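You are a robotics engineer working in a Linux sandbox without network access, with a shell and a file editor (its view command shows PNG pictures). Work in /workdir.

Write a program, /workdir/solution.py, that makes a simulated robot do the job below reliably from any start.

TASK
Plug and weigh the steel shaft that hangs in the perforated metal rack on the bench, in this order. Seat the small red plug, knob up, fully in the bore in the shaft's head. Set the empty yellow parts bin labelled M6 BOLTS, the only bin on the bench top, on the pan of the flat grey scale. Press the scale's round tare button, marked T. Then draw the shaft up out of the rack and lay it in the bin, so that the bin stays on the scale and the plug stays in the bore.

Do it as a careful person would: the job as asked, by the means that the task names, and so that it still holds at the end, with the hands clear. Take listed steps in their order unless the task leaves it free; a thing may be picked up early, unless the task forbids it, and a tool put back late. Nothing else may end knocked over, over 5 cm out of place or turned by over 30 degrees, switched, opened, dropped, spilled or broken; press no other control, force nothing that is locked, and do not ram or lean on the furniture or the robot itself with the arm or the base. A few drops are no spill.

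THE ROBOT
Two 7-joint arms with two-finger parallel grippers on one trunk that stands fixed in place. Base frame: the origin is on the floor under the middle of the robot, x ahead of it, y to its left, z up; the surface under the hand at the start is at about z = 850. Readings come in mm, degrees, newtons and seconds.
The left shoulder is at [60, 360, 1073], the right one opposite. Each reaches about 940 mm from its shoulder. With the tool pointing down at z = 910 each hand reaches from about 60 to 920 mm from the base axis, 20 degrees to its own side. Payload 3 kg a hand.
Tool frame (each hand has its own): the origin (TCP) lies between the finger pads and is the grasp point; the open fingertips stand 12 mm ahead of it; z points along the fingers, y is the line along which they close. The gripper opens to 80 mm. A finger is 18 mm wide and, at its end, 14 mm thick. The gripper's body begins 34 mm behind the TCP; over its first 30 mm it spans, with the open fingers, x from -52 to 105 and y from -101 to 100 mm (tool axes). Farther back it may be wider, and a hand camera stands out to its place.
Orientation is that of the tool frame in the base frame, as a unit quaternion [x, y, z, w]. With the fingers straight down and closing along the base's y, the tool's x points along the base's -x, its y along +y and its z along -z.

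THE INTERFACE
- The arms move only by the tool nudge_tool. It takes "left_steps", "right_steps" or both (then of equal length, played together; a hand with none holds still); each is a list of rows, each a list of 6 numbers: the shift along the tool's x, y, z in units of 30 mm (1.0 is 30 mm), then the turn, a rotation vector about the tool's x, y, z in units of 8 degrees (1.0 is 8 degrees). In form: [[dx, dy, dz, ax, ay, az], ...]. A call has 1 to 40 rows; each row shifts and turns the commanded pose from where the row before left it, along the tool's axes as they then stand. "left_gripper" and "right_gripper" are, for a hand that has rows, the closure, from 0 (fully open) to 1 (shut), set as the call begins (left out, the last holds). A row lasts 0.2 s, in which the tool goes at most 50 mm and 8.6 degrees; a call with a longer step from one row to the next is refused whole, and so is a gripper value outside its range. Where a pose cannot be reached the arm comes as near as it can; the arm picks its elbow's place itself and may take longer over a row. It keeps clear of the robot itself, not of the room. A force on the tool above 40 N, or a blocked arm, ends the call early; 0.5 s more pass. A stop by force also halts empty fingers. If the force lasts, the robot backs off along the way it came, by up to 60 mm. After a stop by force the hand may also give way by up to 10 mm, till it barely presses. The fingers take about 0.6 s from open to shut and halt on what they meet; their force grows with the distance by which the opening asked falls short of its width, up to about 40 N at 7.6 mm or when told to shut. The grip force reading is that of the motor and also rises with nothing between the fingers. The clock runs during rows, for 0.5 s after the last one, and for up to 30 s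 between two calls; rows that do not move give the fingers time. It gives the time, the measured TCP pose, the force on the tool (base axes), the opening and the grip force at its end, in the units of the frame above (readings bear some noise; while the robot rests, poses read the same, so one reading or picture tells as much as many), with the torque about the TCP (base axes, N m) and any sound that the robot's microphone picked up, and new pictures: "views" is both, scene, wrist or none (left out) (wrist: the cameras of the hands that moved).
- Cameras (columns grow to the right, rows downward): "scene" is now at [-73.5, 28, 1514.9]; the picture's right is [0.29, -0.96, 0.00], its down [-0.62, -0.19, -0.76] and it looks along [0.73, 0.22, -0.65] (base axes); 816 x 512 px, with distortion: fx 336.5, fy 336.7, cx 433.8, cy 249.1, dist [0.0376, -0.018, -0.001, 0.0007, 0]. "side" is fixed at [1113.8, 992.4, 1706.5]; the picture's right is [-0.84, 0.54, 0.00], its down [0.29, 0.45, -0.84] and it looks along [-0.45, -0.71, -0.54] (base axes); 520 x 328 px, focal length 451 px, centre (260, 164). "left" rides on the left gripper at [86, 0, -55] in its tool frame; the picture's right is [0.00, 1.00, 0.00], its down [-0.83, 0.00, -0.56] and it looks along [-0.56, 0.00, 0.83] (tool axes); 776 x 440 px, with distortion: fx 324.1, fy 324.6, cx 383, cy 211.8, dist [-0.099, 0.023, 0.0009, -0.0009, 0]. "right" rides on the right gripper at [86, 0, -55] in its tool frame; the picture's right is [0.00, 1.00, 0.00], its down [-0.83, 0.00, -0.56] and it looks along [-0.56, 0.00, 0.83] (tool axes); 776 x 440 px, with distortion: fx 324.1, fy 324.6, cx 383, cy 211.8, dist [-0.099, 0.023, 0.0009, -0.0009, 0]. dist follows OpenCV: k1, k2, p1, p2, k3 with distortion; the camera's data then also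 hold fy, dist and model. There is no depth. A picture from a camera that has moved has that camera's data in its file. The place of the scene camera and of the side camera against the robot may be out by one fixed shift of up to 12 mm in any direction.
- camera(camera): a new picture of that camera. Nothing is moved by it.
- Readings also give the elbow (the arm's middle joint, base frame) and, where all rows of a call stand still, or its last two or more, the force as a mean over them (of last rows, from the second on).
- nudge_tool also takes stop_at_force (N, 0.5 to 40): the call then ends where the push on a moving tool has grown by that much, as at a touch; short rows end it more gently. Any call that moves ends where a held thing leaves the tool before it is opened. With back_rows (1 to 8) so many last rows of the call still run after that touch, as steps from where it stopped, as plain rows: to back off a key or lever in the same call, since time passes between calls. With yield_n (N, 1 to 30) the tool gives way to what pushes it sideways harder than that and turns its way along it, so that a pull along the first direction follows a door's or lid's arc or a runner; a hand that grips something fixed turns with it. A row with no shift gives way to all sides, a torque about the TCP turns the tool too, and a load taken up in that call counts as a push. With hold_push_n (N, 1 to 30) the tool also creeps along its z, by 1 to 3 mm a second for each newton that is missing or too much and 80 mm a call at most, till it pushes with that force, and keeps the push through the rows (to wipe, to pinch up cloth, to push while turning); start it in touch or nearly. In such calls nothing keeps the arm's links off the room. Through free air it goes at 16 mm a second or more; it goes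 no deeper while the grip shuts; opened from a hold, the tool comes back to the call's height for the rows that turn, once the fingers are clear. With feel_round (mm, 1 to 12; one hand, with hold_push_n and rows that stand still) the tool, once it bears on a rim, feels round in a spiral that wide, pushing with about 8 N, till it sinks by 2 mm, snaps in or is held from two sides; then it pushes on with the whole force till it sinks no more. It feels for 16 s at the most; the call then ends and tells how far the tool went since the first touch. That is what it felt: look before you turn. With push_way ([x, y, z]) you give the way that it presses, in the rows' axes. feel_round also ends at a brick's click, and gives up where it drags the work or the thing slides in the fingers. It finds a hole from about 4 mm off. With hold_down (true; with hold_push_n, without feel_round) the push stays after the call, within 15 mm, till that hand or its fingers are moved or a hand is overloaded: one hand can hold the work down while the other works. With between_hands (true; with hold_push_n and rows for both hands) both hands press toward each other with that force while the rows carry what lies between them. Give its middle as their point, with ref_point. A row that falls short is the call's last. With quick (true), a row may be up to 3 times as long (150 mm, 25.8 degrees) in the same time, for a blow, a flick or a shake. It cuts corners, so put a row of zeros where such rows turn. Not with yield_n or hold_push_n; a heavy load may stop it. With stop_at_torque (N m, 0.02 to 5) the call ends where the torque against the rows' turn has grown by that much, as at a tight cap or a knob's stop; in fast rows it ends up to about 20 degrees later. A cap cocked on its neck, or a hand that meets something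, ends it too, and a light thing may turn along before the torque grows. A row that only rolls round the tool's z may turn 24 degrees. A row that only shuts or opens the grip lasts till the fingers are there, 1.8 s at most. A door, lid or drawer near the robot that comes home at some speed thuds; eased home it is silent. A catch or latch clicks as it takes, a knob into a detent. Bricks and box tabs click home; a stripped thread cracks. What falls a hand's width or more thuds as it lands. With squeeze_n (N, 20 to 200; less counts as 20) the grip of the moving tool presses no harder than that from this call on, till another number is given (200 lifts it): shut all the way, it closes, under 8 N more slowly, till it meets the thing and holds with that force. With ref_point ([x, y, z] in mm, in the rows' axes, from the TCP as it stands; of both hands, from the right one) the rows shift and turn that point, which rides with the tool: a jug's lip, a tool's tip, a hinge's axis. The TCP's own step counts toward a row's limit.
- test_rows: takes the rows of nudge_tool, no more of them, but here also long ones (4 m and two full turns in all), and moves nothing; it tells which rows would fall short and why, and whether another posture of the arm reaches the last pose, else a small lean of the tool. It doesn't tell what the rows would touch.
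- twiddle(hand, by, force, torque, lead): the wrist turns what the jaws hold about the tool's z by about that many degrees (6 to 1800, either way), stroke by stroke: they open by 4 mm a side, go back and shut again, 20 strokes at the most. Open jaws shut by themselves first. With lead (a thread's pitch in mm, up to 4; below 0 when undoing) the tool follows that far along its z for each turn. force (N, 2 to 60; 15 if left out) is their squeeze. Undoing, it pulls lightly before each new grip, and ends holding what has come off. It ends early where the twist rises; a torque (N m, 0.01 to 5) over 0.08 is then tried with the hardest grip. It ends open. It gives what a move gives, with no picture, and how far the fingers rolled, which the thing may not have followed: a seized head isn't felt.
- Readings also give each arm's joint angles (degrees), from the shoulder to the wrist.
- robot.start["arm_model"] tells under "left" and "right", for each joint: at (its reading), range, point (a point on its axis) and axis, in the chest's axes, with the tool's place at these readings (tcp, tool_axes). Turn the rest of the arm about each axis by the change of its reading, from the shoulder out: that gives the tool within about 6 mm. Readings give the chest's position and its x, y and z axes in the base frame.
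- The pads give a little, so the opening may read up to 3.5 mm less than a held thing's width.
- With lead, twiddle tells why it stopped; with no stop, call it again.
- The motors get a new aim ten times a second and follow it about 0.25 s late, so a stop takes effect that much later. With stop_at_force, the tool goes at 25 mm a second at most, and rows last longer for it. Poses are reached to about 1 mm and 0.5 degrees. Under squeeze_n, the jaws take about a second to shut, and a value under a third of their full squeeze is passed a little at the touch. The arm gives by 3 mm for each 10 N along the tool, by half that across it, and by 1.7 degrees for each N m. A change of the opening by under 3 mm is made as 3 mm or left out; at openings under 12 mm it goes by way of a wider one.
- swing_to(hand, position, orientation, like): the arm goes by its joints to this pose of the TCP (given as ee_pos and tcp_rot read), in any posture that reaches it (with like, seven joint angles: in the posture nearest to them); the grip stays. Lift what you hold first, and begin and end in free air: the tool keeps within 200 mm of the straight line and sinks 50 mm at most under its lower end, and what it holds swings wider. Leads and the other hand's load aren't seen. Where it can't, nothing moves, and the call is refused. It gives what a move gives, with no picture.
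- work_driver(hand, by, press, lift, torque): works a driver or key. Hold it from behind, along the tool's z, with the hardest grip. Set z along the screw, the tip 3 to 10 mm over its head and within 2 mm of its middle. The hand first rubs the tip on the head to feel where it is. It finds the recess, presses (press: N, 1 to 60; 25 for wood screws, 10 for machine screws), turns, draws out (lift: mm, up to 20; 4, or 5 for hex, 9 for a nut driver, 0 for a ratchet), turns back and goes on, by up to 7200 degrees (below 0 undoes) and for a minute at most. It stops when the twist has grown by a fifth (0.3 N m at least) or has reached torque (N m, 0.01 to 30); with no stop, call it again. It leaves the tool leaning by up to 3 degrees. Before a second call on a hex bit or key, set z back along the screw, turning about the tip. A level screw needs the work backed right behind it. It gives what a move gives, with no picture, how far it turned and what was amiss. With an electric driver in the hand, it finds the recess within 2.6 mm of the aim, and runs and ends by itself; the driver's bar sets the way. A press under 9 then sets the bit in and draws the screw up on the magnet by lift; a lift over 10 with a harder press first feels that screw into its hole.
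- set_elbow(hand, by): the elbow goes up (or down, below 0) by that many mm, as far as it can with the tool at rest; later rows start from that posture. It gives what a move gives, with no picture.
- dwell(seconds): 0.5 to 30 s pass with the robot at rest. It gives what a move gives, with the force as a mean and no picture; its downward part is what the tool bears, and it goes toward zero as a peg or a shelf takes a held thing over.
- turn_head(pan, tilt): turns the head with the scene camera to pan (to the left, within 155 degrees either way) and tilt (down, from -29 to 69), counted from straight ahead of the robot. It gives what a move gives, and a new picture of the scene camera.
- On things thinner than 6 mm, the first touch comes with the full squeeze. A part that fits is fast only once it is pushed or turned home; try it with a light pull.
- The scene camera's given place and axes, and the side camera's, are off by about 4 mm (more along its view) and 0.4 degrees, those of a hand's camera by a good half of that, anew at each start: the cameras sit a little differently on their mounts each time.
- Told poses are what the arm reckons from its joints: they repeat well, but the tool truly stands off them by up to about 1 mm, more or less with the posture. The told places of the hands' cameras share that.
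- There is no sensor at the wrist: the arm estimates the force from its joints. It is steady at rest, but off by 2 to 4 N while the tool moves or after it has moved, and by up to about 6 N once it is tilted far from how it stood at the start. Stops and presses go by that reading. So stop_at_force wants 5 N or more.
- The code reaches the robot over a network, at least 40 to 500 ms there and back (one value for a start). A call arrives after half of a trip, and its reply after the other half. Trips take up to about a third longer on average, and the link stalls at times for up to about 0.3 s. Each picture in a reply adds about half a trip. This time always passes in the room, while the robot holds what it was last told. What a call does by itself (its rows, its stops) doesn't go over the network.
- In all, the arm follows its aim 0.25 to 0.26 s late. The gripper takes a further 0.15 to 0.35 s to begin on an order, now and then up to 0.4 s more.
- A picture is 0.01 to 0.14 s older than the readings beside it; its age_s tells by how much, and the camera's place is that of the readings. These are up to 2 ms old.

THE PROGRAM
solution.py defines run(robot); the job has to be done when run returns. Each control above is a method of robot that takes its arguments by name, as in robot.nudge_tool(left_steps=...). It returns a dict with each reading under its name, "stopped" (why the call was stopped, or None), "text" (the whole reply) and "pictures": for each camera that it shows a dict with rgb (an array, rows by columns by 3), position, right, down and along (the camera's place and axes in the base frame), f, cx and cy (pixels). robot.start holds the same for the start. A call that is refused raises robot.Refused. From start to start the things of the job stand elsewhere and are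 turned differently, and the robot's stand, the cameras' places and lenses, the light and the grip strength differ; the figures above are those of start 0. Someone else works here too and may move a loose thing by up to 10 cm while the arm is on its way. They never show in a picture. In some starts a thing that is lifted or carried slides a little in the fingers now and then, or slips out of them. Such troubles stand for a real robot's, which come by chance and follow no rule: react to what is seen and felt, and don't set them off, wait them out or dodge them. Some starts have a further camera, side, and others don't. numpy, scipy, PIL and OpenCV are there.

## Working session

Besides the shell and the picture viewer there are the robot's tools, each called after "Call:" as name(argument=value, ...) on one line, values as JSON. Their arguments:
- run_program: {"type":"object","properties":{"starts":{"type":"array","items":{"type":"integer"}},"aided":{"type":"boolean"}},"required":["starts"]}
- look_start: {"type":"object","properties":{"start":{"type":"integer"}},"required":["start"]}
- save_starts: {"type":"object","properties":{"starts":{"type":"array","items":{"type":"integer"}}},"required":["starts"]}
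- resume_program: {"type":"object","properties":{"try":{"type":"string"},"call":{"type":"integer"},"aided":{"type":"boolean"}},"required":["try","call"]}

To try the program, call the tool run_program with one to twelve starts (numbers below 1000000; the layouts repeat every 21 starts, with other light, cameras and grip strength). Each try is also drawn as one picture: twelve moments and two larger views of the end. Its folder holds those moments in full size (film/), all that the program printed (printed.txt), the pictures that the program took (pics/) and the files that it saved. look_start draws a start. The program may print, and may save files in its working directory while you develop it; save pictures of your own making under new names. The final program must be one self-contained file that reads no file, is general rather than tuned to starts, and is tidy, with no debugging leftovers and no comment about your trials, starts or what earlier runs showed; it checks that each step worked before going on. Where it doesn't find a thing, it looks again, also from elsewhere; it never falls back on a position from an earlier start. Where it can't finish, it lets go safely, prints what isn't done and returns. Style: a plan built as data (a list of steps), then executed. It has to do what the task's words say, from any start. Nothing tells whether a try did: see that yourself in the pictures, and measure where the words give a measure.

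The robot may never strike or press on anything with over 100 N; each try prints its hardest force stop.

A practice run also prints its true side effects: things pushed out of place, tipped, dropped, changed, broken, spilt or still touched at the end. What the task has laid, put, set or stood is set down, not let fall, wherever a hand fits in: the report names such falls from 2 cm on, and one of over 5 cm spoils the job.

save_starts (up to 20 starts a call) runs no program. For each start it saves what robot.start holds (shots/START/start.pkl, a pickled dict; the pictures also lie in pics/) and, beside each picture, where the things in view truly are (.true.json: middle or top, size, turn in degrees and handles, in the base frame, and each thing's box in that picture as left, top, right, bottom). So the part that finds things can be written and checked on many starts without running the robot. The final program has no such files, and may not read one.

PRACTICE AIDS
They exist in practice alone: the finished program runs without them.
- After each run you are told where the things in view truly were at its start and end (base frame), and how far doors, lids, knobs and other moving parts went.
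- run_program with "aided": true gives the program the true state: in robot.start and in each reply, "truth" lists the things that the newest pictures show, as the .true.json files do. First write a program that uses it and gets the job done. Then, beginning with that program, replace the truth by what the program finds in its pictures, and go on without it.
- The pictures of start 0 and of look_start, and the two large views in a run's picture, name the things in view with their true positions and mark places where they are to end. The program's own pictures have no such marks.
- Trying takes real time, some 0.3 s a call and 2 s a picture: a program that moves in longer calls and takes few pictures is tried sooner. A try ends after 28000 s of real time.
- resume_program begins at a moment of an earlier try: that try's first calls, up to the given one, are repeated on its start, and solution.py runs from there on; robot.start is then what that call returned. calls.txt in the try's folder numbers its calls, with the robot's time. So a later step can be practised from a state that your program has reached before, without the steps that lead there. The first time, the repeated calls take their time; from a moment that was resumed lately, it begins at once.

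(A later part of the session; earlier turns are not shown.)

```bash
cd /workdir && wc -l src/*.py && cat src/1_head.py src/3_motion.py
```

```text
  164 src/1_head.py
  330 src/2_vision.py
  281 src/3_motion.py
  687 src/4_job.py
 1462 total
"""Plug a steel shaft, tare a bin on the scale and lay the shaft in that bin.

All lengths are in mm and all angles in degrees, in the robot's base frame.
"""
import itertools
import math
from collections import namedtuple
from contextlib import suppress
from functools import partial

import cv2
import numpy as np
from scipy import ndimage
from scipy.optimize import least_squares
from scipy.spatial.transform import Rotation

# ---------------------------------------------------------------- dimensions

BENCH = 850.0                   # height of the bench top
STRIP = 275.0                   # depth of the free bench in front of the rack

RACK_TOP = BENCH + 140
RACK_HALF = np.array([180.0, 260.0])
RACK_HOLES = np.array([[83.3 * (i - 1.5), 80.0 * (j - 2.5), 0.0]
                       for i in range(4) for j in range(6)])
HOLE_RADIUS = 22.0

HEAD_TOP = RACK_TOP + 48        # top of the hanging shaft
HEAD_RADIUS = 22.0
BORE_RADIUS = 14.0
SHAFT_LENGTH = 180.0
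TIP_RADIUS = 8.5

# Sections of the plug from its foot up: (from, to, radius).
STEM, FLANGE, KNOB = (0, 16.5, 13), (16.5, 19.5, 17), (19.5, 34, 6.2)
PLUG_WAIST = 18.0               # the middle of the flange
ON_STEM, ON_KNOB = 76.0, 126.5  # how far a plug leans when it lies on its side

BIN_LONG, BIN_WIDE, BIN_HIGH = 243.0, 150.0, 87.0
LIP_HIGH, LIP_LONG, WALL = 57.0, 52.0, 3.0

PAN_TOP = BENCH + 18
SCALE_HALF = np.array([110.0, 85.0])
DISPLAY_HALF = np.array([12.0, 30.0])
# In the scale's frame: origin in the middle of the pan, x away from the display.
SCALE_MIDDLE = np.array([-18.0, 0.0, 0.0])
DISPLAY_AT = np.array([-104.0, 0.0, 0.0])
BUTTON_AT = np.array([-104.0, -55.0, 3.0])
BUTTON_RADIUS = 9.0
BIN_AT = np.array([10.0, 0.0, 0.0])             # leaves the hand room at the button

CAMERA_AT = np.array([86.0, 0.0, -55.0])        # in the tool frame
CAMERA_ALONG = np.array([-0.56, 0.0, 0.83])
OPENING = 80.0
SIDE = {"left": 1, "right": -1}

# ------------------------------------------------------------------ geometry

X, Y, Z = np.eye(3)


class Pose(namedtuple("Pose", "at axes")):
    """A position and a rotation matrix."""

    def place(self, local):
        return self.at + np.asarray(local, float) @ self.axes.T

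    def local(self, points):
        return (np.asarray(points, float) - self.at) @ self.axes

    def shifted(self, by):
        return Pose(self.at + by, self.axes)

    def then(self, inner):
        """The pose of something that stands at `inner` in this frame."""
        return Pose(self.place(inner.at), self.axes @ inner.axes)

    def inverse(self):
        return Pose(-self.at @ self.axes, self.axes.T)

    @property
    def yaw(self):
        return wrap(heading(self.axes[:, 1]) - 90)

    @property
    def lean(self):
        return math.degrees(math.acos(np.clip(self.axes[2, 2], -1, 1)))


def turn(axis, angle):
    return cv2.Rodrigues(np.asarray(axis, float) * math.radians(angle))[0]


def turn_between(first, second):
    """Rotation vector, in degrees and in the first frame, that leads to the second."""
    return Rotation.from_matrix(first.T @ second).as_rotvec(degrees=True)


def heading(vector):
    return math.degrees(math.atan2(vector[1], vector[0]))


def wrap(angle):
    return (angle + 180) % 360 - 180


def length(vector):
    return float(np.linalg.norm(vector))


def apart(first, second):
    """How far two poses are from each other, with each degree counted as a millimetre."""
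    return length(first.at - second.at) + length(turn_between(first.axes, second.axes))


def close_to(pose, goal, limits):
    """Whether a level pose is off from a goal by less than the limits: along the goal's x, its y, and in yaw."""
    return (abs(np.r_[goal.local(pose.at)[:2], wrap(pose.yaw - goal.yaw)]) < limits).all()


def level(x, y, z, yaw=0.0):
    return Pose(np.array([x, y, z], float), turn(Z, yaw))


def pointing(azimuth, tilt, spin=0):
    """Tool axes with the fingers leaning from straight down toward an azimuth.

    With spin 0 the camera is on the low side of the hand, with 180 on top."""
    return turn(Z, azimuth) @ turn(Y, 180 - tilt) @ turn(Z, spin)


def looking_at(point, axes, distance):
    """The tool pose at which the hand's camera has a point in the middle of its view."""
    return Pose(point - axes @ (CAMERA_AT + CAMERA_ALONG * distance), axes)


def between(first, second, step, swing):
    """Evenly spaced poses after the first one, up to the second."""
    spin = turn_between(first.axes, second.axes)
    count = max(1, math.ceil(length(second.at - first.at) / step), math.ceil(length(spin) / swing))
    return [Pose(first.at + (second.at - first.at) * k / count, first.axes @ turn(spin, k / count))
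            for k in range(1, count + 1)]


def along(way, step, swing):
    """The poses of a way, with others put in so that no step is too long."""
    return way[:1] + [pose for first, second in zip(way, way[1:])
                      for pose in between(first, second, step, swing)]


def round_solid(low, high, radius):
    angles = np.linspace(0, 2 * math.pi, 32, endpoint=False)
    ring = np.c_[np.cos(angles), np.sin(angles), np.zeros(32)]
    return np.r_[ring * radius + Z * low, ring * radius + Z * high]


PLUG_SOLIDS = [round_solid(*section) for section in (FLANGE, KNOB, STEM)]
SHUT_FINGERS = [np.array(list(itertools.product((-9, 9), (5.5 * side, 20 * side), (-10, 12)))) for side in (-1, 1)]
# The bin's frame: origin in the middle of its underside, x toward the low lip.
BIN_SOLID = np.array([[x, side * BIN_WIDE / 2, z] for side in (-1, 1) for x, z in (
    (-BIN_LONG / 2, 0), (-BIN_LONG / 2, BIN_HIGH), (BIN_LONG / 2 - LIP_LONG, BIN_HIGH),
    (BIN_LONG / 2, LIP_HIGH), (BIN_LONG / 2, 0))])


# ------------------------------------------------------------ reach and room

Block = namedtuple("Block", "pose half padding", defaults=[0])
Option = namedtuple("Option", "hand way cost choice")
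Route = namedtuple("Route", "hand way choice joints score")

# The hand as balls in the tool frame: x, y, z, radius.
HAND_BALLS = np.array([[x, y, -34, 0] for x in (-30, 30) for y in np.linspace(-101, 101, 9)]
                      + [[0, y, -66, 32] for y in np.linspace(-72, 72, 5)]
                      + [[-42, 0, -60, 14], [-42, 0, -80, 14], [92, 0, -62, 24], [58, 0, -80, 12],
                         [0, 0, -125, 50], [0, 0, -175, 55], [0, 0, -235, 55]], float)
FINGER_BALLS = np.array([[0, y, 0, 16] for y in (-47, 0, 47)], float)
LINK_RADIUS = 72.0
STRETCHED = 27.0                # the elbow's angle when the arm is straight


def block(frame, low, high):
    low, high = np.array(low, float), np.array(high, float)
    return Block(Pose(frame.place((low + high) / 2), frame.axes), (high - low) / 2)


def room_to(blocks, centres, radii):
    """The least gap between some balls and some blocks, for each set of balls."""
    room = np.full(centres.shape[:-2], np.inf)
    for pose, half, padding in blocks:
        beyond = abs(pose.local(centres)) - half
        gaps = np.linalg.norm(np.maximum(beyond, 0), axis=-1) + np.minimum(beyond.max(-1), 0) - radii
        room = np.minimum(room, gaps.min(-1) - padding)
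    return room


class Arm:
    """An arm's kinematics, worked out for many postures at once."""

    def __init__(self, start, hand):
        model = start["arm_model"][hand]
        chest = Pose(np.array(start["chest position"], float), np.array(start["chest axes"], float).T)
        self.rest = np.array(model["at"], float)
        self.low, self.high = np.array(model["range"], float).T
        self.low[3] = STRETCHED
        self.points = chest.place(model["point"])
        axes = np.array(model["axis"]) @ chest.axes.T
        self.axes = axes / np.linalg.norm(axes, axis=1, keepdims=True)
        self.tool = chest.then(Pose(np.array(model["tcp"]), Rotation.from_matrix(np.transpose(model["tool_axes"])).as_matrix()))
        self.side, self.shoulder = SIDE[hand], self.points[0]
        self.pan_sense = np.sign(self.axes[0, 2])
        self.roll_sense = np.sign(self.axes[6] @ self.tool.axes[:, 2])
        self.column = Block(level(*self.shoulder).shifted(-170 * Z), 170 * Z, 66)
        self.parked_blocks = [self.column._replace(padding=92),
                              Block(level(*self.shoulder).shifted(640 * Z), np.array([150, 150, 0]), 150)]

    def parked(self, azimuth):
        """The posture with the hand raised over the shoulder, which is narrowest toward the azimuth."""
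        return np.array([self.pan_sense * azimuth, -45, 0, 80, 0, 87, 0], float)

    def folded(self, azimuth, roll):
        """The posture with the hand drawn in, high and pointing down."""
        return np.array([self.pan_sense * azimuth, -42, 0, 135, 0, 87, roll], float)

    def bearing(self, point):
        return heading(point - self.shoulder)

    def forward(self, joints):
        """Tool positions, tool axes, and a point and a direction for each joint."""
        spin, shift = np.tile(np.eye(3), (len(joints), 1, 1)), np.zeros((len(joints), 3))
        points, axes = [], []
        for point, axis, angle in zip(self.points, self.axes, np.radians(joints - self.rest).T[..., None, None]):
            points.append(spin @ point + shift)
            axes.append(spin @ axis)
            cross = np.cross(np.eye(3), axis)
            spin = spin @ (np.eye(3) + np.sin(angle) * cross + (1 - np.cos(angle)) * (cross @ cross))
            shift = points[-1] - spin @ point
        return spin @ self.tool.at + shift, spin @ self.tool.axes, np.stack(points, 1), np.stack(axes, 1)

    def pose(self, joints):
        at, axes, _, _ = self.forward(joints[None])
        return Pose(at[0], axes[0])

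    def solve(self, joints, at, axes, rounds):
        """The postures that reach these poses with the least motion, and by how much they miss."""
        for _ in range(rounds):
            now_at, now_axes, points, pivots = self.forward(joints)
            error = np.c_[(at - now_at) / 300, np.cross(now_axes, axes, axis=1).sum(2) / 2]
            rates = np.concatenate([np.cross(pivots, now_at[:, None] - points) / 300, pivots], 2)
            change = (rates @ np.linalg.solve(rates.swapaxes(1, 2) @ rates + 1e-4 * np.eye(6), error[..., None]))[..., 0]
            change *= 0.4 / np.maximum(abs(change).max(1, keepdims=True), 0.4)
            joints = np.clip(joints + np.degrees(change), self.low, self.high)
        return joints, np.linalg.norm(at - now_at, axis=1) + 40 * np.linalg.norm(axes - now_axes, axis=(1, 2))

    def postures(self, at, axes, swivel):
        """Elbow-up postures for these poses, with the elbow swung aside by about `swivel`."""
        wrists = at - 200 * axes[..., 2] - self.shoulder
        joints = np.tile([0.0, 5, swivel, 100, 0, 75, 0], (len(at), 1))
        joints[:, 0] = self.pan_sense * np.degrees(np.arctan2(wrists[:, 1], wrists[:, 0])) - swivel
        rest = self.forward(joints)[1].swapaxes(1, 2) @ axes
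        roll = np.degrees(np.arctan2(rest[:, 1, 0] - rest[:, 0, 1], rest[:, 0, 0] + rest[:, 1, 1]))
        middle = (self.low[6] + self.high[6]) / 2
        joints[:, 6] = middle + wrap(self.roll_sense * roll - middle)
        return self.solve(joints, at, axes, 14)

    def after(self, joints, way):
        """The posture at the end of a way that begins in this one."""
        for pose in along(way, 70, 14):
            joints = self.solve(joints[None], pose.at[None], pose.axes[None], 4)[0][0]
        return joints

    def links(self, joints):
        """The middles of balls: one for the bulge beside the wrist, then the forearm from the elbow to the wrist."""
        _, _, points, axes = self.forward(joints)
        elbow, wrist = points[:, 3:4], points[:, 4:5]
        forearm = elbow + (wrist - elbow) * np.linspace(0, 1, 5)[:, None]
        return np.concatenate([wrist - 62 * self.side * axes[:, 5:6], forearm], 1)

    def room(self, joints, blocks, balls=HAND_BALLS):
        """The least gap between the arm and the blocks or its own column, for each posture."""
        at, axes, _, _ = self.forward(joints)
        centres = at[:, None] + balls[:, :3] @ axes.swapaxes(1, 2)
        return np.minimum(room_to([*blocks, self.column], centres, balls[:, 3]), room_to(blocks, self.links(joints), LINK_RADIUS))

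    def judge(self, ways, blocks, swivel):
        """For each way the posture to begin it in, and how much it leaves to spare in the joints and in the room."""
        count = max(map(len, ways))
        at, axes = (np.array([[way[min(k, len(way) - 1)][part] for way in ways] for k in range(count)]) for part in (0, 1))
        first, miss = self.postures(at[0], axes[0], swivel)
        joints, spare = first.copy(), np.where(miss < 2, np.inf, -np.inf)
        for k in range(count):
            live = np.flatnonzero(spare > 0)
            if not len(live):
                break
            after, miss = self.solve(joints[live], at[k, live], axes[k, live], 4)
            limits = np.minimum(after - self.low, self.high - after).min(1)
            jerk = abs(after - joints[live]).max(1)
            spare[live] = np.min([spare[live], limits, 45 - jerk, self.room(after, blocks), np.where(miss < 2, 99, -1)], 0)
            joints[live] = after
        return first, spare


# -------------------------------------------------------------------- motion

class Setback(Exception):
    """An attempt that did not come off; `undone` is the act of an earlier step that has to be done again."""

    def __init__(self, reason, undone=None):
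        super().__init__(reason)
        self.undone = undone


def rows_through(poses):
    return np.array([np.r_[before.local(after.at) / 30, turn_between(before.axes, after.axes) / 8]
                     for before, after in zip(poses, poses[1:])])


class Body:
    """The robot, moved by poses rather than rows."""

    def __init__(self, robot):
        self.robot = robot
        self.readings = dict(robot.start)
        self.arms = {hand: Arm(robot.start, hand) for hand in SIDE}
        self.shunned = []           # routes that led to a setback

    def call(self, control, **arguments):
        try:
            reply = getattr(self.robot, control)(**arguments)
        except self.robot.Refused as refusal:
            raise Setback(f"{control} was refused: {refusal}") from refusal
        self.readings.update(reply)
        return reply

    def pose(self, hand):
        return Pose(np.array(self.readings[f"{hand}_ee_pos"], float),
                    Rotation.from_quat(self.readings[f"{hand}_tcp_rot"]).as_matrix())

    def joints(self, hand):
        return np.array(self.readings[f"{hand}_joint angles"], float)

    def gap(self, hand):
        return self.readings[f"{hand}_finger_gap"]

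    def picture(self, camera):
        return Picture(self.call("camera", camera=camera)["pictures"][camera])

    def head_picture(self, pan, tilt):
        return Picture(self.call("turn_head", pan=float(pan), tilt=float(tilt))["pictures"]["scene"])

    def nudge(self, hand, rows, gap=None, **options):
        options[f"{hand}_steps"] = np.asarray(rows, float).tolist()
        if gap is not None:
            options[f"{hand}_gripper"] = 1 - gap / OPENING
        return self.call("nudge_tool", **options)

    def grip(self, hand, gap):
        self.nudge(hand, np.zeros((5, 6)), gap)
        return self.gap(hand)

    def follow(self, hand, way, step, swing, **options):
        """Take the tool through some poses; the reply of the last call tells whether it was stopped."""
        rows = np.r_[rows_through(along([self.pose(hand), *way], step, swing)), np.zeros((1, 6))]
        for begin in range(0, len(rows), 40):
            reply = self.nudge(hand, rows[begin:begin + 40], **options)
            if reply["stopped"]:
                break
        return reply

    def move(self, hand, way, step=40, swing=8, within=6.0, **options):
        """A move through free air, which has to arrive."""
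        for _ in range(3):
            stopped = self.follow(hand, way, step, swing, **options)["stopped"]
            if stopped:
                raise Setback(stopped)
            way, now = way[-1:], self.pose(hand)
            miss = length(now.at - way[0].at) + length(turn_between(now.axes, way[0].axes))
            if miss < within:
                return
        if miss > 6:
            raise Setback(f"the {hand} hand fell short of its aim")

    def feel(self, hand, way, force, step=5):
        """A slow move that ends at a touch, with the reply."""
        return self.follow(hand, way, step, 2, stop_at_force=force)

    def settle(self, hand, way, force):
        """Lower a load till it rests. The force reading wanders, so a touch is felt for twice."""
        if self.feel(hand, way, force, step=3)["stopped"]:
            self.feel(hand, way[-1:], force, step=2)

    def swing(self, hand, joints):
        """Go to a posture straight through the joints, in parts that keep the tool near a line."""
        arm, now = self.arms[hand], self.joints(hand)
        if abs(joints - now).max() < 1:
            return
        halfway = (now + joints) / 2
        begin, middle, end = arm.pose(now), arm.pose(halfway), arm.pose(joints)
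        if length(middle.at - (begin.at + end.at) / 2) > 130 or middle.at[2] < min(begin.at[2], end.at[2]) - 30:
            self.swing(hand, halfway)
        reply = self.call("swing_to", hand=hand, position=end.at.tolist(), like=joints.tolist(),
                          orientation=Rotation.from_matrix(end.axes).as_quat().tolist())
        if reply["stopped"]:
            raise Setback(reply["stopped"])

    def travel(self, hand, joints, blocks):
        """Take an empty hand to a posture, by way of folded ones where the blocks are in the way."""
        arm, now = self.arms[hand], self.joints(hand)
        here, there = (arm.folded(arm.bearing(arm.links(end[None])[0, -1]), end[6]) for end in (now, joints))
        detours = [[], [(now + joints + here + there) / 4], [(now + here) / 2, (joints + there) / 2],
                   [(here + there) / 2], [here], [there], [here, there]]
        balls, rooms = np.r_[HAND_BALLS, FINGER_BALLS], []
        for detour in detours:
            stations = [now, *detour, joints]
            trail = np.concatenate([np.linspace(a, b, 25) for a, b in zip(stations, stations[1:])])
            room = arm.room(trail, blocks, balls)
            rooms.append(min(room.min() - min(room[0], room[-1], 40) + 3, 0))
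        for station in [*detours[int(np.argmax(rooms))], joints]:
            self.swing(hand, station)

    def choose(self, options, blocks, least=4.0):
        """The best of some options, by what it leaves to spare, its cost and how far off it begins."""
        best = None
        for hand, arm in self.arms.items():
            own = [option for option in options if option.hand == hand]
            ways = [along(option.way, 70, 14) for option in own]
            costs = [option.cost + 6 * sum(route.hand == hand and apart(route.way[0], option.way[0]) < 12
                                           for route in self.shunned) for option in own]
            for swivel in (0, 35, -35) if own else ():
                first, spare = arm.judge(ways, blocks + self.arms[other_hand(hand)].parked_blocks, swivel)
                scores = np.minimum(spare, 22) - costs - abs(first - self.joints(hand)).max(1) / 60 - abs(swivel) / 20
                k = np.where(spare > least, scores, -np.inf).argmax()
                if spare[k] > least and (best is None or scores[k] > best.score):
                    best = Route(hand, own[k].way, own[k].choice, first[k], scores[k])
        return best

    def can_follow(self, hand, way):
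        """Whether the robot itself finds a way in reach from where the hand is."""
        rows = rows_through([self.pose(hand), *way])
        return f"{hand} hand would fall short" not in self.call("test_rows", **{f"{hand}_steps": rows[:40].tolist()})


def other_hand(hand):
    return "left" if hand == "right" else "right"
```

```bash
cd /workdir && cat src/4_job.py
```

```text
# ----------------------------------------------------------------------- job

PlugMove = namedtuple("PlugMove", "hold pick goal put lean steep slant", defaults=[0])
BinMove = namedtuple("BinMove", "wall spin tilt goal sweep under_way higher")
ShaftMove = namedtuple("ShaftMove", "azimuth spin early")

# Openings that tell of a good hold.
KNOB_GAP, FLANGE_GAP, WALL_GAP, HEAD_GAP = (8, 15), (8, 45), (1, 8), (39, 48)
PLUG_OPENING = 50.0
NOUGHT_WIDTH = (22, 35)         # of "0 g" on the display
COCKED = 12.0                   # how far the plug leans while its edge finds the bore
SHAFT_HOLD = 164.0              # from the shaft's tip to where its head is gripped
TIP_REST = -85.0                # where along the bin the tip is to lie


def knob_hold(tilt, spin):
    """The tool in the plug's frame: on the knob, the fingertips just clear of the flange."""
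    tips = 12 * math.cos(math.radians(tilt)) + 9 * math.sin(math.radians(tilt))
    return Pose(Z * (KNOB[0] + tips + 1.5), pointing(0, tilt, spin))


def flange_hold(lean, aside, tilt, spin):
    """The tool in the frame of a lying plug: across its flange, the fingertips clear of what it lies on."""
    axes = turn(Y, -lean) @ pointing(aside, tilt, spin)
    return Pose(Z * PLUG_WAIST - 6 * axes[:, 2], axes)


def cocked_plug(side, slide, height, share):
    """The plug in the bore's frame, leaning to one side and slid toward it."""
    return Pose(np.array([0, side * slide, height]), turn(X, -side * share * COCKED))


def bin_hold(move):
    """The tool in the bin's frame: on the middle of a long wall."""
    return Pose(np.array([-5, move.wall * (BIN_WIDE - WALL) / 2, BIN_HIGH - 16]), pointing(0, move.tilt, move.spin))


def shaft_hold(move):
    """The tool in the frame of the shaft's tip: on the head, clear of the plug."""
    return Pose(np.array([-2.5, 0, SHAFT_HOLD]), pointing(0, 60, move.spin))


class Job:
    """What is known of the bench, and the skills and checks of which the plan is made."""

    def __init__(self, robot):
        self.body = Body(robot)
        self.rack = self.bore = self.scale = self.bin = self.plug = None
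        self.holding = None         # the hand that has something in it
        self.trail = []             # the way by which that thing has come
        self.route = None           # the last one that was begun
        self.gaze = np.array(robot.start["head pan, tilt"], float)
        self.head_view = None

    # -- the room

    def blocks(self, *without):
        """What the arms keep off. The bench beside the rack counts as taken: by machines left, by tools right."""
        (deep, wide), bench = RACK_HALF, BENCH - RACK_TOP
        blocks = {
            "bench": block(self.rack, (-deep - STRIP - 20, -1500, -500), (600, 1500, bench)),
            "plate": block(self.rack, (-deep - 5, -wide - 5, -12), (deep, wide + 5, 0)),
            "base": block(self.rack, (-deep - 8, -wide - 5, bench), (deep, wide + 5, bench + 35)),
            "inside": block(self.rack, (-deep + 35, -wide, bench), (deep, wide, 0)),
            "left post": block(self.rack, (-deep + 5, wide - 35, bench), (deep, wide + 5, 0)),
            "right post": block(self.rack, (-deep + 5, -wide - 5, bench), (deep, 35 - wide, 0)),
            "machines": block(self.rack, (-deep - 15, wide + 40, bench), (600, 1200, 500)),
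            "tools": block(self.rack, (-deep - 15, -1200, bench), (600, -wide, bench + 42)),
            "jars": block(self.rack, (-deep + 150, -1200, bench), (600, -wide, bench + 130)),
            "shaft": block(self.bore, (-24, -24, -48), (24, 24, 18)) if self.bore else
            block(self.rack, (-deep, -wide, 0), (deep, wide, 50)),
            "scale": self.scale and Block(self.scale.then(level(*SCALE_MIDDLE)), np.r_[SCALE_HALF, 3]),
            "bin": self.bin and self.bin_block()}
        return [item for name, item in blocks.items() if item and name not in without]

    def bin_block(self):
        return block(self.bin, BIN_SOLID.min(0), BIN_SOLID.max(0))

    def bin_walls(self):
        x, y = BIN_LONG / 2, BIN_WIDE / 2
        return [block(self.bin, *corners) for corners in (
            [(-x, -y, 0), (WALL - x, y, BIN_HIGH)], [(x - WALL, -y, 0), (x, y, LIP_HIGH)],
            [(-x, -y, 0), (x - 20, WALL - y, BIN_HIGH)], [(-x, y - WALL, 0), (x - 20, y, BIN_HIGH)])]

    def in_bin(self, point):
        return bool(self.bin) and (abs(self.bin.local(point)[:2]) < [BIN_LONG / 2, BIN_WIDE / 2]).all()

    def ground(self, point):
        """The height of the scale or the bench under a point."""
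        on_scale = self.scale and (abs(self.scale.local(point) - SCALE_MIDDLE)[:2] < SCALE_HALF).all()
        return PAN_TOP if on_scale else BENCH

    def floor(self, point):
        """The height of whatever a small thing would rest on under a point."""
        if (abs(self.rack.local(point)[:2]) < RACK_HALF).all() and point[2] > RACK_TOP - 40:
            return RACK_TOP
        return self.bin.at[2] + WALL if self.in_bin(point) else self.ground(point)

    def strip(self):
        """The middle of the free bench in front of the rack."""
        return self.rack.then(level(-RACK_HALF[0] - STRIP / 2, 0, BENCH - RACK_TOP))

    def travel(self, hand, joints):
        self.body.travel(hand, joints, self.body.arms[other_hand(hand)].parked_blocks + (self.blocks() if self.rack else []))

    def park(self, hand, azimuth=0.0):
        parked = self.body.arms[hand].parked(azimuth)
        if abs(self.body.joints(hand) - parked)[:6].max() > 10:
            self.travel(hand, parked)

    def begin(self, route):
        """Bring a route's hand to where the route begins, with the other one out of the way."""
        self.route = route
        other = self.body.arms[other_hand(route.hand)]
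        trail = np.concatenate([pose.place(HAND_BALLS[:, :3]) for pose in route.way])
        nearest = min(trail, key=lambda point: length(point - other.shoulder))
        self.park(other_hand(route.hand), other.bearing(nearest) if length(nearest - other.shoulder) < 300 else 0)
        self.travel(route.hand, route.joints)
        if len(route.way) > 1 and not self.body.can_follow(route.hand, route.way):
            raise Setback(f"the {route.hand} arm cannot go the way that was chosen")

    def shun_route(self):
        """Have the next attempt go about it in another way, if there is one."""
        if self.route:
            self.body.shunned.append(self.route)

    def grasp(self, hand, gaps, name):
        self.body.grip(hand, 0)
        self.trail = [self.body.pose(hand)]
        self.check_hold(hand, gaps, name)

    def carry(self, hand, way, gaps, name, **options):
        """Move with a thing in the hand, and make sure that it is still there."""
        self.trail += way
        try:
            self.body.move(hand, way, **options)
        finally:
            self.check_hold(hand, gaps, name)

    def check_hold(self, hand, gaps, name):
        self.holding = hand if self.body.gap(hand) > min(gaps[0], 5) else None
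        if not gaps[0] < self.body.gap(hand) < gaps[1]:
            raise Setback(f"the {name} is not held right" if self.holding else f"the {name} is not in the hand")

    def release(self, hand, gap):
        self.body.grip(hand, gap)
        self.holding = None

    def rise(self, hand, by):
        """Go straight up, however far the arm's aim has sunk into what it pressed on."""
        self.body.follow(hand, [self.body.pose(hand).shifted(by * Z)], 30, 8)

    def make_safe(self):
        """Put what is held back the way it came, and lift low hands clear."""
        if self.holding:
            hand, trail = self.holding, along(self.trail, 25, 6)
            reached = np.argmin([apart(pose, self.body.pose(hand)) for pose in trail])
            self.body.follow(hand, trail[reached:0:-1], 25, 8)
            self.body.settle(hand, [trail[0].shifted(-4 * Z)], 7)
            self.release(hand, min(self.body.gap(hand) + 25, OPENING))
        for hand in SIDE:
            height = self.body.pose(hand).at[2]
            if height < HEAD_TOP + 50:
                self.rise(hand, min(HEAD_TOP + 60 - height, 130))

    # -- looking

    def inspect(self, point, distance, finder, facing=None, hands=tuple(SIDE)):
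        """What a finder makes of a close picture of a point, taken by whichever hand is best placed."""
        options = []
        for hand, spin, lean in itertools.product(hands, (0, 180), (10, 25)):
            ahead = self.body.arms[hand].bearing(point) if facing is None else facing
            for aside in (0, 28, -28, 60, -60) if facing is None else (0, 25, -25):
                axes = pointing(ahead + aside, lean + (34 if spin else -34), spin)
                options.append(Option(hand, [looking_at(point, axes, distance)], abs(aside) / 100 + lean / 20, None))
        route = self.body.choose(options, self.blocks())
        if route is None:
            return None
        self.begin(route)
        found = finder(self.body.picture(route.hand))
        if found is None:
            self.shun_route()
        return found

    def overview(self, pan=0, tilt=0):
        self.hands_clear()
        return self.body.head_picture(*(self.gaze + (pan, tilt)))

    def views(self):
        """Pictures of the bench, from more and more places."""
        yield self.head_view or self.overview()
        for azimuth, (hand, arm) in itertools.product((0, 50, -35), self.body.arms.items()):
            self.park(other_hand(hand))
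            self.travel(hand, arm.folded(azimuth * SIDE[hand], 0))
            yield self.body.picture(hand)
        for pan, tilt in ((-35, 0), (35, 0), (0, 20), (0, -15)):
            yield self.overview(pan, tilt)

    def search(self, name, finder):
        for picture in self.views():
            found = finder(picture)
            if found:
                return found
        raise Setback(f"the {name} is not to be seen")

    def locate(self, name, known, spots, close_up):
        """A thing as it is seen from close by: where it was, or wherever a search shows something like it."""
        def confirmed(picture):
            return next(filter(None, map(close_up, filter(None, spots(picture)))), None)

        return known and close_up(known) or self.search(name, confirmed)

    def survey(self):
        """Find the rack and the bin roughly, and the shaft's bore and the scale from close by."""
        self.head_view = first = self.overview()
        try:
            self.rack, heads = self.search("rack", self.rack_and_heads)
            self.scale = self.search("scale", self.scale_on_strip)
            self.bin = self.search("bin", lambda picture: find_bin(picture, self.ground))
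        finally:
            self.head_view = None
        self.view_bore(heads)
        self.view_display()
        self.plug = next(iter(self.plug_spots(first)), None)

    @staticmethod
    def rack_and_heads(picture):
        rack = find_rack(picture)
        return rack and (rack, likely_heads(picture, rack))

    def scale_on_strip(self, picture):
        return find_scale(picture, self.strip(), (STRIP / 2 + 40, 800), 1.5)

    def view_bore(self, heads):
        """Look into the likely heads till one shows the bore, and place the rack by the hole under that."""
        for head in heads[:6]:
            self.bore = self.inspect(head, 240, partial(find_bore, near=head, within=150))
            if self.bore:
                error = min((self.bore.at - hole for hole in self.rack.place(RACK_HOLES)), key=length)
                self.rack = self.rack.shifted(error * [1, 1, 0])
                return
        raise Setback("the shaft's bore is not to be seen")

    def view_display(self):
        """Look down on the display from its front, and place the scale by that; gives the width of the writing."""
        def close_up(scale):
            def read(picture):
                seen = find_scale(picture, scale.then(level(*DISPLAY_AT)), (140, 190), 3.5)
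                return seen and (seen, text_width(picture, seen))

            return self.inspect(scale.place(DISPLAY_AT), 260, read, scale.yaw)

        self.scale, width = self.locate("scale", self.scale, lambda picture: [self.scale_on_strip(picture)], close_up)
        return width

    def view_bin(self, hands=tuple(SIDE)):
        """Look down into the bin, and place it by that."""
        def close_up(known):
            return self.inspect(known.at + 40 * Z, 350, partial(find_bin, floor=self.ground, known=known), hands=hands)

        self.bin = self.locate("bin", self.bin, lambda picture: [find_bin(picture, self.ground)], close_up)

    # -- the plug

    def plug_spots(self, picture):
        """Where on the bench or the rack there is something red of the plug's size, the likeliest first."""
        spots = []
        for blob in picture.red_blobs():
            z = RACK_TOP
            for _ in range(3):
                point = picture.on_level(blob.middle, z + 17)[0]
                z = self.floor(point)
            if self.bore and length(picture.on_level(blob.middle, HEAD_TOP + 5)[0] - self.bore.at) < 45:
                point, z = self.bore.at + Z, HEAD_TOP - STEM[1]
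            depth, aside, _ = self.strip().local(point)
            if 300 < blob.area * picture.grain(point) ** 2 < 2200 and -160 < depth < 300 and abs(aside) < 1000:
                spots.append((abs(depth), level(*point[:2], z)))
        return [spot for _, spot in sorted(spots, key=lambda pair: pair[0])]

    def plug_in(self, picture, known, within=130):
        seated = length((known.at - self.bore.at)[:2]) < within and find_seated_plug(picture, self.bore.at)
        return seated or find_loose_plug(picture, known.at, within, self.floor)

    def view_plug(self):
        def close_up(spot):
            return self.inspect(spot.at + 17 * Z, 230, partial(self.plug_in, known=spot))

        known, self.plug = self.plug, None
        self.plug = self.locate("plug", known, lambda picture: self.plug_spots(picture)[:2], close_up)

    def plug_way(self, move):
        """From above the plug, by the grip and the carry, to above where it was put."""
        standing = self.plug.lean < 20
        grip = (level(*self.plug.at, move.pick) if standing else self.plug).then(move.hold)
        waist = self.plug.place(PLUG_WAIST * Z)
        spot = {"bore": self.bore.at - STEM[1] * Z, "pan": self.scale.at, "spot": np.r_[waist[:2], self.floor(waist)]}
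        put = resting_plug(*spot[move.goal], move.put, move.lean).then(move.hold)
        away = Z - move.slant * grip.axes[:, 2] * [1, 1, 0]
        over, lifted = put.shifted(30 * Z), grip.shifted((45 if move.slant else 30) * away)
        if move.steep:
            height = max(lifted.at[2], over.at[2]) + (0 if move.goal == "bore" else 70)
            path = [Pose(np.r_[end.at[:2], height], end.axes) for end in (lifted, over)]
        else:
            front = over.shifted(self.rack.axes @ [-95, -60, 0]) if move.goal == "bore" else over
            half = between(lifted, front, length(front.at - lifted.at) / 2 + 1, 360)[0]
< truncated lines 306-398 >
...f.insert_plug(hand, move.hold)
            else:
                self.body.settle(hand, [put.shifted(-4 * Z)], 5)
            self.check_hold(hand, gaps, "plug")
        except Setback:
            self.plug = None
            raise
        self.plug = self.body.pose(hand).then(move.hold.inverse())
        self.release(hand, PLUG_OPENING)
        self.rise(hand, 30)
        self.body.move(hand, [above])

    def insert_plug(self, hand, hold):
        """Dip an edge of the cocked plug into the bore, slide it to the wall, straighten the plug and push it home."""
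        body, side = self.body, SIDE[hand]
        for error in ((0, 0), (0, side), (2.2, 0), (-2.2, 0), (0, -2 * side)):
            self.rise(hand, 30)         # away from its reflection in the head
            self.check_hold(hand, KNOB_GAP, "plug")
            tool = body.pose(hand)
            held = find_held_plug(body.picture(hand), tool, hold) or tool.then(hold.inverse())
            bore, grasp = level(*self.bore.at, held.yaw).then(level(*error, 0)), held.inverse().then(tool)

            def offered(slide, height, share):
                return bore.then(cocked_plug(side, slide, height, share)).then(grasp)

            def foot():
                return bore.local(body.pose(hand).then(grasp.inverse()).at)[2]

            def press_along(*way):
                body.follow(hand, way, 1, 1.2, hold_push_n=6, push_way=(-Z @ body.pose(hand).axes).tolist())
                self.check_hold(hand, KNOB_GAP, "plug")

            self.carry(hand, [offered(-4, 12, 1)], KNOB_GAP, "plug", step=10, swing=4, within=1.5)
            body.feel(hand, [offered(-4, -6, 1)], 5, step=2)
            rim = np.clip(foot(), 0, 7)
            press_along(offered(2.5, foot(), 1))
            press_along(offered(1.5, foot(), 0.5), offered(0.5, foot(), 0))
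            if foot() < rim - 6:
                body.feel(hand, [body.pose(hand).shifted(-18 * Z)], 20, step=3)
                if foot() < rim + 4 - STEM[1]:
                    return
            elif 1.5 < foot() < 9:      # it stands on the head, so it has slid by that much
                hold = hold.shifted(foot() * Z)
            self.rise(hand, 14 - foot())
        raise Setback("the plug did not enter the bore")

    def plug_is_seated(self):
        """A last look from just above, which also gives the best place for the bore."""
        if length((self.plug.at - self.bore.at)[:2]) > 12:
            return False
        seen = find_seated_plug(self.body.picture(self.route.hand), self.bore.at)
        if seen is None or length((seen.at - self.bore.at)[:2]) > 6:
            return False
        self.bore = seen.shifted(STEM[1] * Z)
        return True

    # -- the bin

    def bin_way(self, move):
        """From above the bin, by the grip and a low carry that turns it clear of the rack, to above its goal.

        It turns by `under_way` before it travels and by the rest of `sweep` after; with None, as it travels."""
        start, goal = self.rack.inverse().then(self.bin), self.rack.inverse().then(move.goal)
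        height = max(start.at[2] + 20, PAN_TOP + 16 - RACK_TOP) + move.higher
        stations = [(0, 0), (0.8, move.sweep), (1, move.sweep)] if move.under_way is None else \
            [(0, 0), (0, move.under_way), (1, move.under_way), (1, move.sweep)]
        path = [level(*start.at[:2], height, start.yaw)]
        for first, second in zip(stations, stations[1:]):
            for share, angle in np.linspace(first, second, 2 + int(abs(second[1] - first[1]) / 15)):
                x, y, _ = start.at + share * (goal.at - start.at)
                reach = (BIN_SOLID @ turn(Z, start.yaw + angle)[0]).max()
                path.append(level(min(x, -RACK_HALF[0] - 36 - reach), y, height, start.yaw + angle))
        path += [level(*goal.at[:2], height, goal.yaw), goal.shifted(16 * Z)]
        path = [pose for pose, following in zip(path, [*path[1:], goal]) if apart(pose, following) > 0.1]
        poses = [self.bin.shifted(130 * Z), self.bin.shifted(55 * Z), self.bin,
                 *(self.rack.then(pose) for pose in path), move.goal, move.goal.shifted(130 * Z)]
        return [pose.then(bin_hold(move)) for pose in poses]

    def bin_options(self, goals, plain):
        for wall, spin, (goal, cost) in itertools.product((1, -1), (0, 180), goals):
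            short = wrap(goal.yaw - self.bin.yaw)
            crosswise = [wrap(self.rack.yaw + yaw - self.bin.yaw) for yaw in (0, 180)]
            for sweep in (sweep for sweep in (short, short - math.copysign(360, short)) if abs(sweep) < 230):
                for under_way, tilt, higher in itertools.product(*(
                        ([None, 0, sweep], [0], [0]) if plain else ([None, 0, sweep, *crosswise], [0, 15, -15], [0, 35]))):
                    move = BinMove(wall, spin, tilt, goal, sweep, under_way, higher)
                    turning = abs(sweep) if under_way is None else 20 + abs(under_way) + abs(sweep - under_way)
                    if turning < 260:
                        way = self.bin_way(move)
                        for hand in SIDE:
                            yield Option(hand, way, cost + turning / 30 + abs(tilt) / 8 + higher / 10, move)

    def bin_goals(self):
        return [self.scale.then(level(*BIN_AT, lip)) for lip in (90, -90)]

    def bin_route(self):
        """Onto the pan, across it, with the lip where the shaft can be laid over it; else turned part way."""
        goals = [(goal, -lay.score) for goal in self.bin_goals() for lay in [self.shaft_route(goal)] if lay]
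        aside = self.scale.local(self.bin.at)[1]
        y = self.strip().local(self.scale.place([0, math.copysign(max(abs(aside), 210), aside), 0]))[1]
        part_way = [(self.strip().then(level(-25, y, 0, yaw)), 0) for yaw in (0, 180)]
        part_way = [pair for pair in part_way if apart(pair[0], self.bin) > 40]
        for stage, plain in itertools.product((goals, part_way), (True, False)):
            route = self.body.choose(list(self.bin_options(stage, plain)), self.blocks("bin"), 8 if plain else 4)
            if route:
                return route
        raise Setback("no arm can take the bin")

    def place_bin(self):
        self.view_display()
        self.view_bin()
        route = self.bin_route()
        hand, move = route.hand, route.choice
        _, hover, grip, *path, put, above = route.way
        self.begin(route)
        self.body.move(hand, [hover], gap=60)
        seen = refit_bin(self.body.picture(hand), self.bin)
        if seen is None or not close_to(seen, self.bin, (40, 12, 6)):
            raise Setback("the bin is not where it was")
        self.body.move(hand, [grip.shifted(35 * Z)], within=2)
        if self.body.feel(hand, [grip], 8)["stopped"]:
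            raise Setback("the fingers met something on their way down to the bin's wall")
        self.grasp(hand, WALL_GAP, "bin")
        try:
            self.carry(hand, path, WALL_GAP, "bin", step=30, within=2)
            self.body.settle(hand, [put.shifted(-8 * Z)], 6)
            self.release(hand, 36)
        finally:
            if not self.holding:
                left = self.body.pose(hand).then(bin_hold(move).inverse())
                self.bin = level(*left.at[:2], self.ground(left.at), left.yaw)
        self.rise(hand, 45)
        self.body.move(hand, [above])

    def bin_is_on_pan(self):
        self.view_bin()
        return self.bin_is_centred(1)

    def bin_is_centred(self, slack):
        return any(close_to(self.bin, goal, slack * np.array([16, 9, 5])) for goal in self.bin_goals())

    # -- the tare button

    def tare_way(self, axes):
        """Shut fingers come down on the button with their lowest edge."""
        edge = np.array([math.copysign(9, -axes[2, 0]), 0, 12])
        touch = Pose(self.scale.place(BUTTON_AT - 2 * X) - axes @ edge, axes)
        return [touch.shifted(self.scale.axes @ [-10, 0, 110]), touch.shifted(10 * Z), touch.shifted(-10 * Z)]

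    def press_tare(self):
        if self.view_display() is None:
            raise Setback("the scale's display cannot be read")
        if not self.bin_is_centred(1.6):
            raise Setback("the bin does not stand on the pan", Job.place_bin)
        aims = [(pointing(self.scale.yaw + aside, tilt, spin), abs(aside) / 5 + abs(tilt - 30) / 10)
                for aside, tilt, spin in itertools.product((0, 8, -8), (22, 28, 35, 45), (0, 180))]
        options = [Option(hand, self.tare_way(axes), cost, None) for hand in SIDE for axes, cost in aims]
        route = self.body.choose(options, self.blocks("scale"))
        if route is None:
            raise Setback("the bin leaves no room at the tare button", Job.place_bin)
        hand, (above, near, pressed) = route.hand, route.way
        self.begin(route)
        self.body.move(hand, [near], gap=0, within=2)
        self.body.feel(hand, [pressed], 9, step=1.5)
        self.rise(hand, 25)
        self.body.move(hand, [above])
        self.body.grip(hand, OPENING)

    def scale_is_tared(self):
        """With the bin on it, the display shows a lone nought."""
        width = self.view_display()
        return width is not None and NOUGHT_WIDTH[0] < width < NOUGHT_WIDTH[1]

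    # -- the shaft

    def shaft_draw(self, move):
        """To the head, and up with it till the tip is clear of the rack."""
        grip = level(*(self.bore.at - SHAFT_LENGTH * Z), move.azimuth).then(shaft_hold(move))
        back = -grip.axes[:, 2]
        return [grip.shifted(75 * back + 45 * Z), grip.shifted(35 * back), grip,
                grip.shifted((RACK_TOP + 16 - HEAD_TOP + SHAFT_LENGTH) * Z)]

    def shaft_pose(self, move, bin_pose, lean, rise):
        """The tool with the shaft's tip `rise` above the bin's floor, and its head leaning toward the lip."""
        roll = wrap(move.azimuth - bin_pose.yaw) * (1 - move.early) * max(1 - lean / 50, 0)
        edge = np.array([TIP_REST + min(rise, 20), -10 * (bin_pose.axes[:, 1] @ self.rack.axes[:, 0]), WALL + rise])
        tip = Pose(edge, turn(Y, lean)).then(level(-TIP_RADIUS, 0, 0, roll))
        return bin_pose.then(tip).then(shaft_hold(move))

    def shaft_route(self, bin_pose):
        options = []
        for (hand, arm), spin, aside, early in itertools.product(
                self.body.arms.items(), (180, 0), range(-60, 76, 15), (0, 0.5, 1)):
            move = ShaftMove(arm.bearing(self.bore.at) + aside * SIDE[hand], spin, early)
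            if abs(wrap(move.azimuth - bin_pose.yaw)) < 170:
                way = [*self.shaft_draw(move), self.shaft_pose(move, bin_pose, 0, RACK_TOP + 13 - PAN_TOP),
                       *(self.shaft_pose(move, bin_pose, lean, 0) for lean in (0, 10, 20, 30, 40, 50, 66, 82))]
                options.append(Option(hand, [*way, way[-1].shifted(150 * Z)], 3 * (spin == 0) + early, move))
        low_bin = block(bin_pose, BIN_SOLID.min(0), BIN_SOLID.max(0) * [1, 1, 0.4])
        return self.body.choose(options, [*self.blocks("bin", "shaft"), low_bin])

    def lay_shaft(self):
        route = self.shaft_route(self.bin)
        if route is None:
            raise Setback("no arm can lay the shaft in the bin where it stands", Job.place_bin)
        hand, move = route.hand, route.choice
        self.view_bin([hand])
        if not self.bin_is_centred(2):
            raise Setback("the bin no longer stands on the pan", Job.place_bin)
        self.begin(route)
        if not red_blobs_near(self.body.picture(hand), self.bore.at + 6 * Z, 14, (150, 1300)):
            if self.inspect(self.bore.at, 240, partial(find_bore, near=self.bore.at, within=20)):
                raise Setback("the plug is no longer in the bore", Job.seat_plug)
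            raise Setback("the plugged shaft is not in the rack")
        _, near, grip, drawn = self.shaft_draw(move)
        self.body.move(hand, [near], gap=OPENING, within=1.5)
        if self.body.feel(hand, [grip], 8)["stopped"]:
            self.body.move(hand, [near])
            raise Setback("the hand met something on its way to the shaft's head")
        self.grasp(hand, HEAD_GAP, "shaft")
        self.carry(hand, [drawn], HEAD_GAP, "shaft", step=30)
        self.carry(hand, [self.shaft_pose(move, self.bin, 0, rise) for rise in (RACK_TOP + 13 - PAN_TOP, 30)],
                   HEAD_GAP, "shaft")
        upright = self.shaft_pose(move, self.bin, 0, 0)
        self.carry(hand, [upright.shifted(12 * Z)], HEAD_GAP, "shaft")
        self.body.settle(hand, [upright.shifted(-8 * Z)], 7)
        self.check_hold(hand, HEAD_GAP, "shaft")
        slid = self.body.pose(hand).at[2] - upright.at[2]

        def leaning(lean):
            shaft = turn(self.bin.axes[:, 1], lean) @ Z
            return self.shaft_pose(move, self.bin, lean, 0).shifted(slid * shaft + 3 * Z)

        self.carry(hand, [leaning(lean) for lean in range(0, 71, 5)], HEAD_GAP, "shaft", step=20, swing=6)
        self.body.settle(hand, [leaning(lean) for lean in (74, 78, 82)], 8)
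        self.release(hand, 56)
        self.rise(hand, 60)
        self.rise(hand, 100)

    def shaft_is_in_bin(self):
        """The plug lies in the bin with its stem out of sight, and the bin, still on the pan, is weighed as loaded."""
        self.view_bin()
        plugged = shows_laid_plug(self.body.picture(self.route.hand), self.bin)
        width = self.view_display()
        return plugged and self.bin_is_centred(3) and width is not None and width > NOUGHT_WIDTH[1]

    def hands_clear(self):
        for hand in SIDE:
            self.park(hand)


Step = namedtuple("Step", "name act check tries")

PLAN = [
    Step("clear the view", Job.hands_clear, None, 2),
    Step("find the things", Job.survey, None, 2),
    Step("seat the plug in the shaft's bore", Job.seat_plug, Job.plug_is_seated, 12),
    Step("set the bin on the scale", Job.place_bin, Job.bin_is_on_pan, 10),
    Step("press the tare button", Job.press_tare, Job.scale_is_tared, 5),
    Step("lay the shaft in the bin", Job.lay_shaft, Job.shaft_is_in_bin, 6),
    Step("draw the hands clear", Job.hands_clear, None, 2),
]


def attempt(job, index):
    """Try a step once, and give the one to go on with: the next, the same again or one that has come undone."""
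    step = PLAN[index]
    try:
        step.act(job)
        return index + 1 if step.check is None or step.check(job) else index
    except Setback as setback:
        print(f"{step.name}: {setback}")
        job.shun_route()
        with suppress(Setback):
            job.make_safe()
        return [other.act for other in PLAN].index(setback.undone) if setback.undone else index


def run(robot):
    job, index = Job(robot), 0
    tries = [step.tries for step in PLAN]
    while index < len(PLAN) and tries[index]:
        tries[index] -= 1
        index = attempt(job, index)
    if index < len(PLAN):
        with suppress(Setback):
            job.hands_clear()
        print("Not done:", "; ".join(step.name for step in PLAN[index:-1]) or PLAN[-1].name)
    else:
        print("Done.")
```

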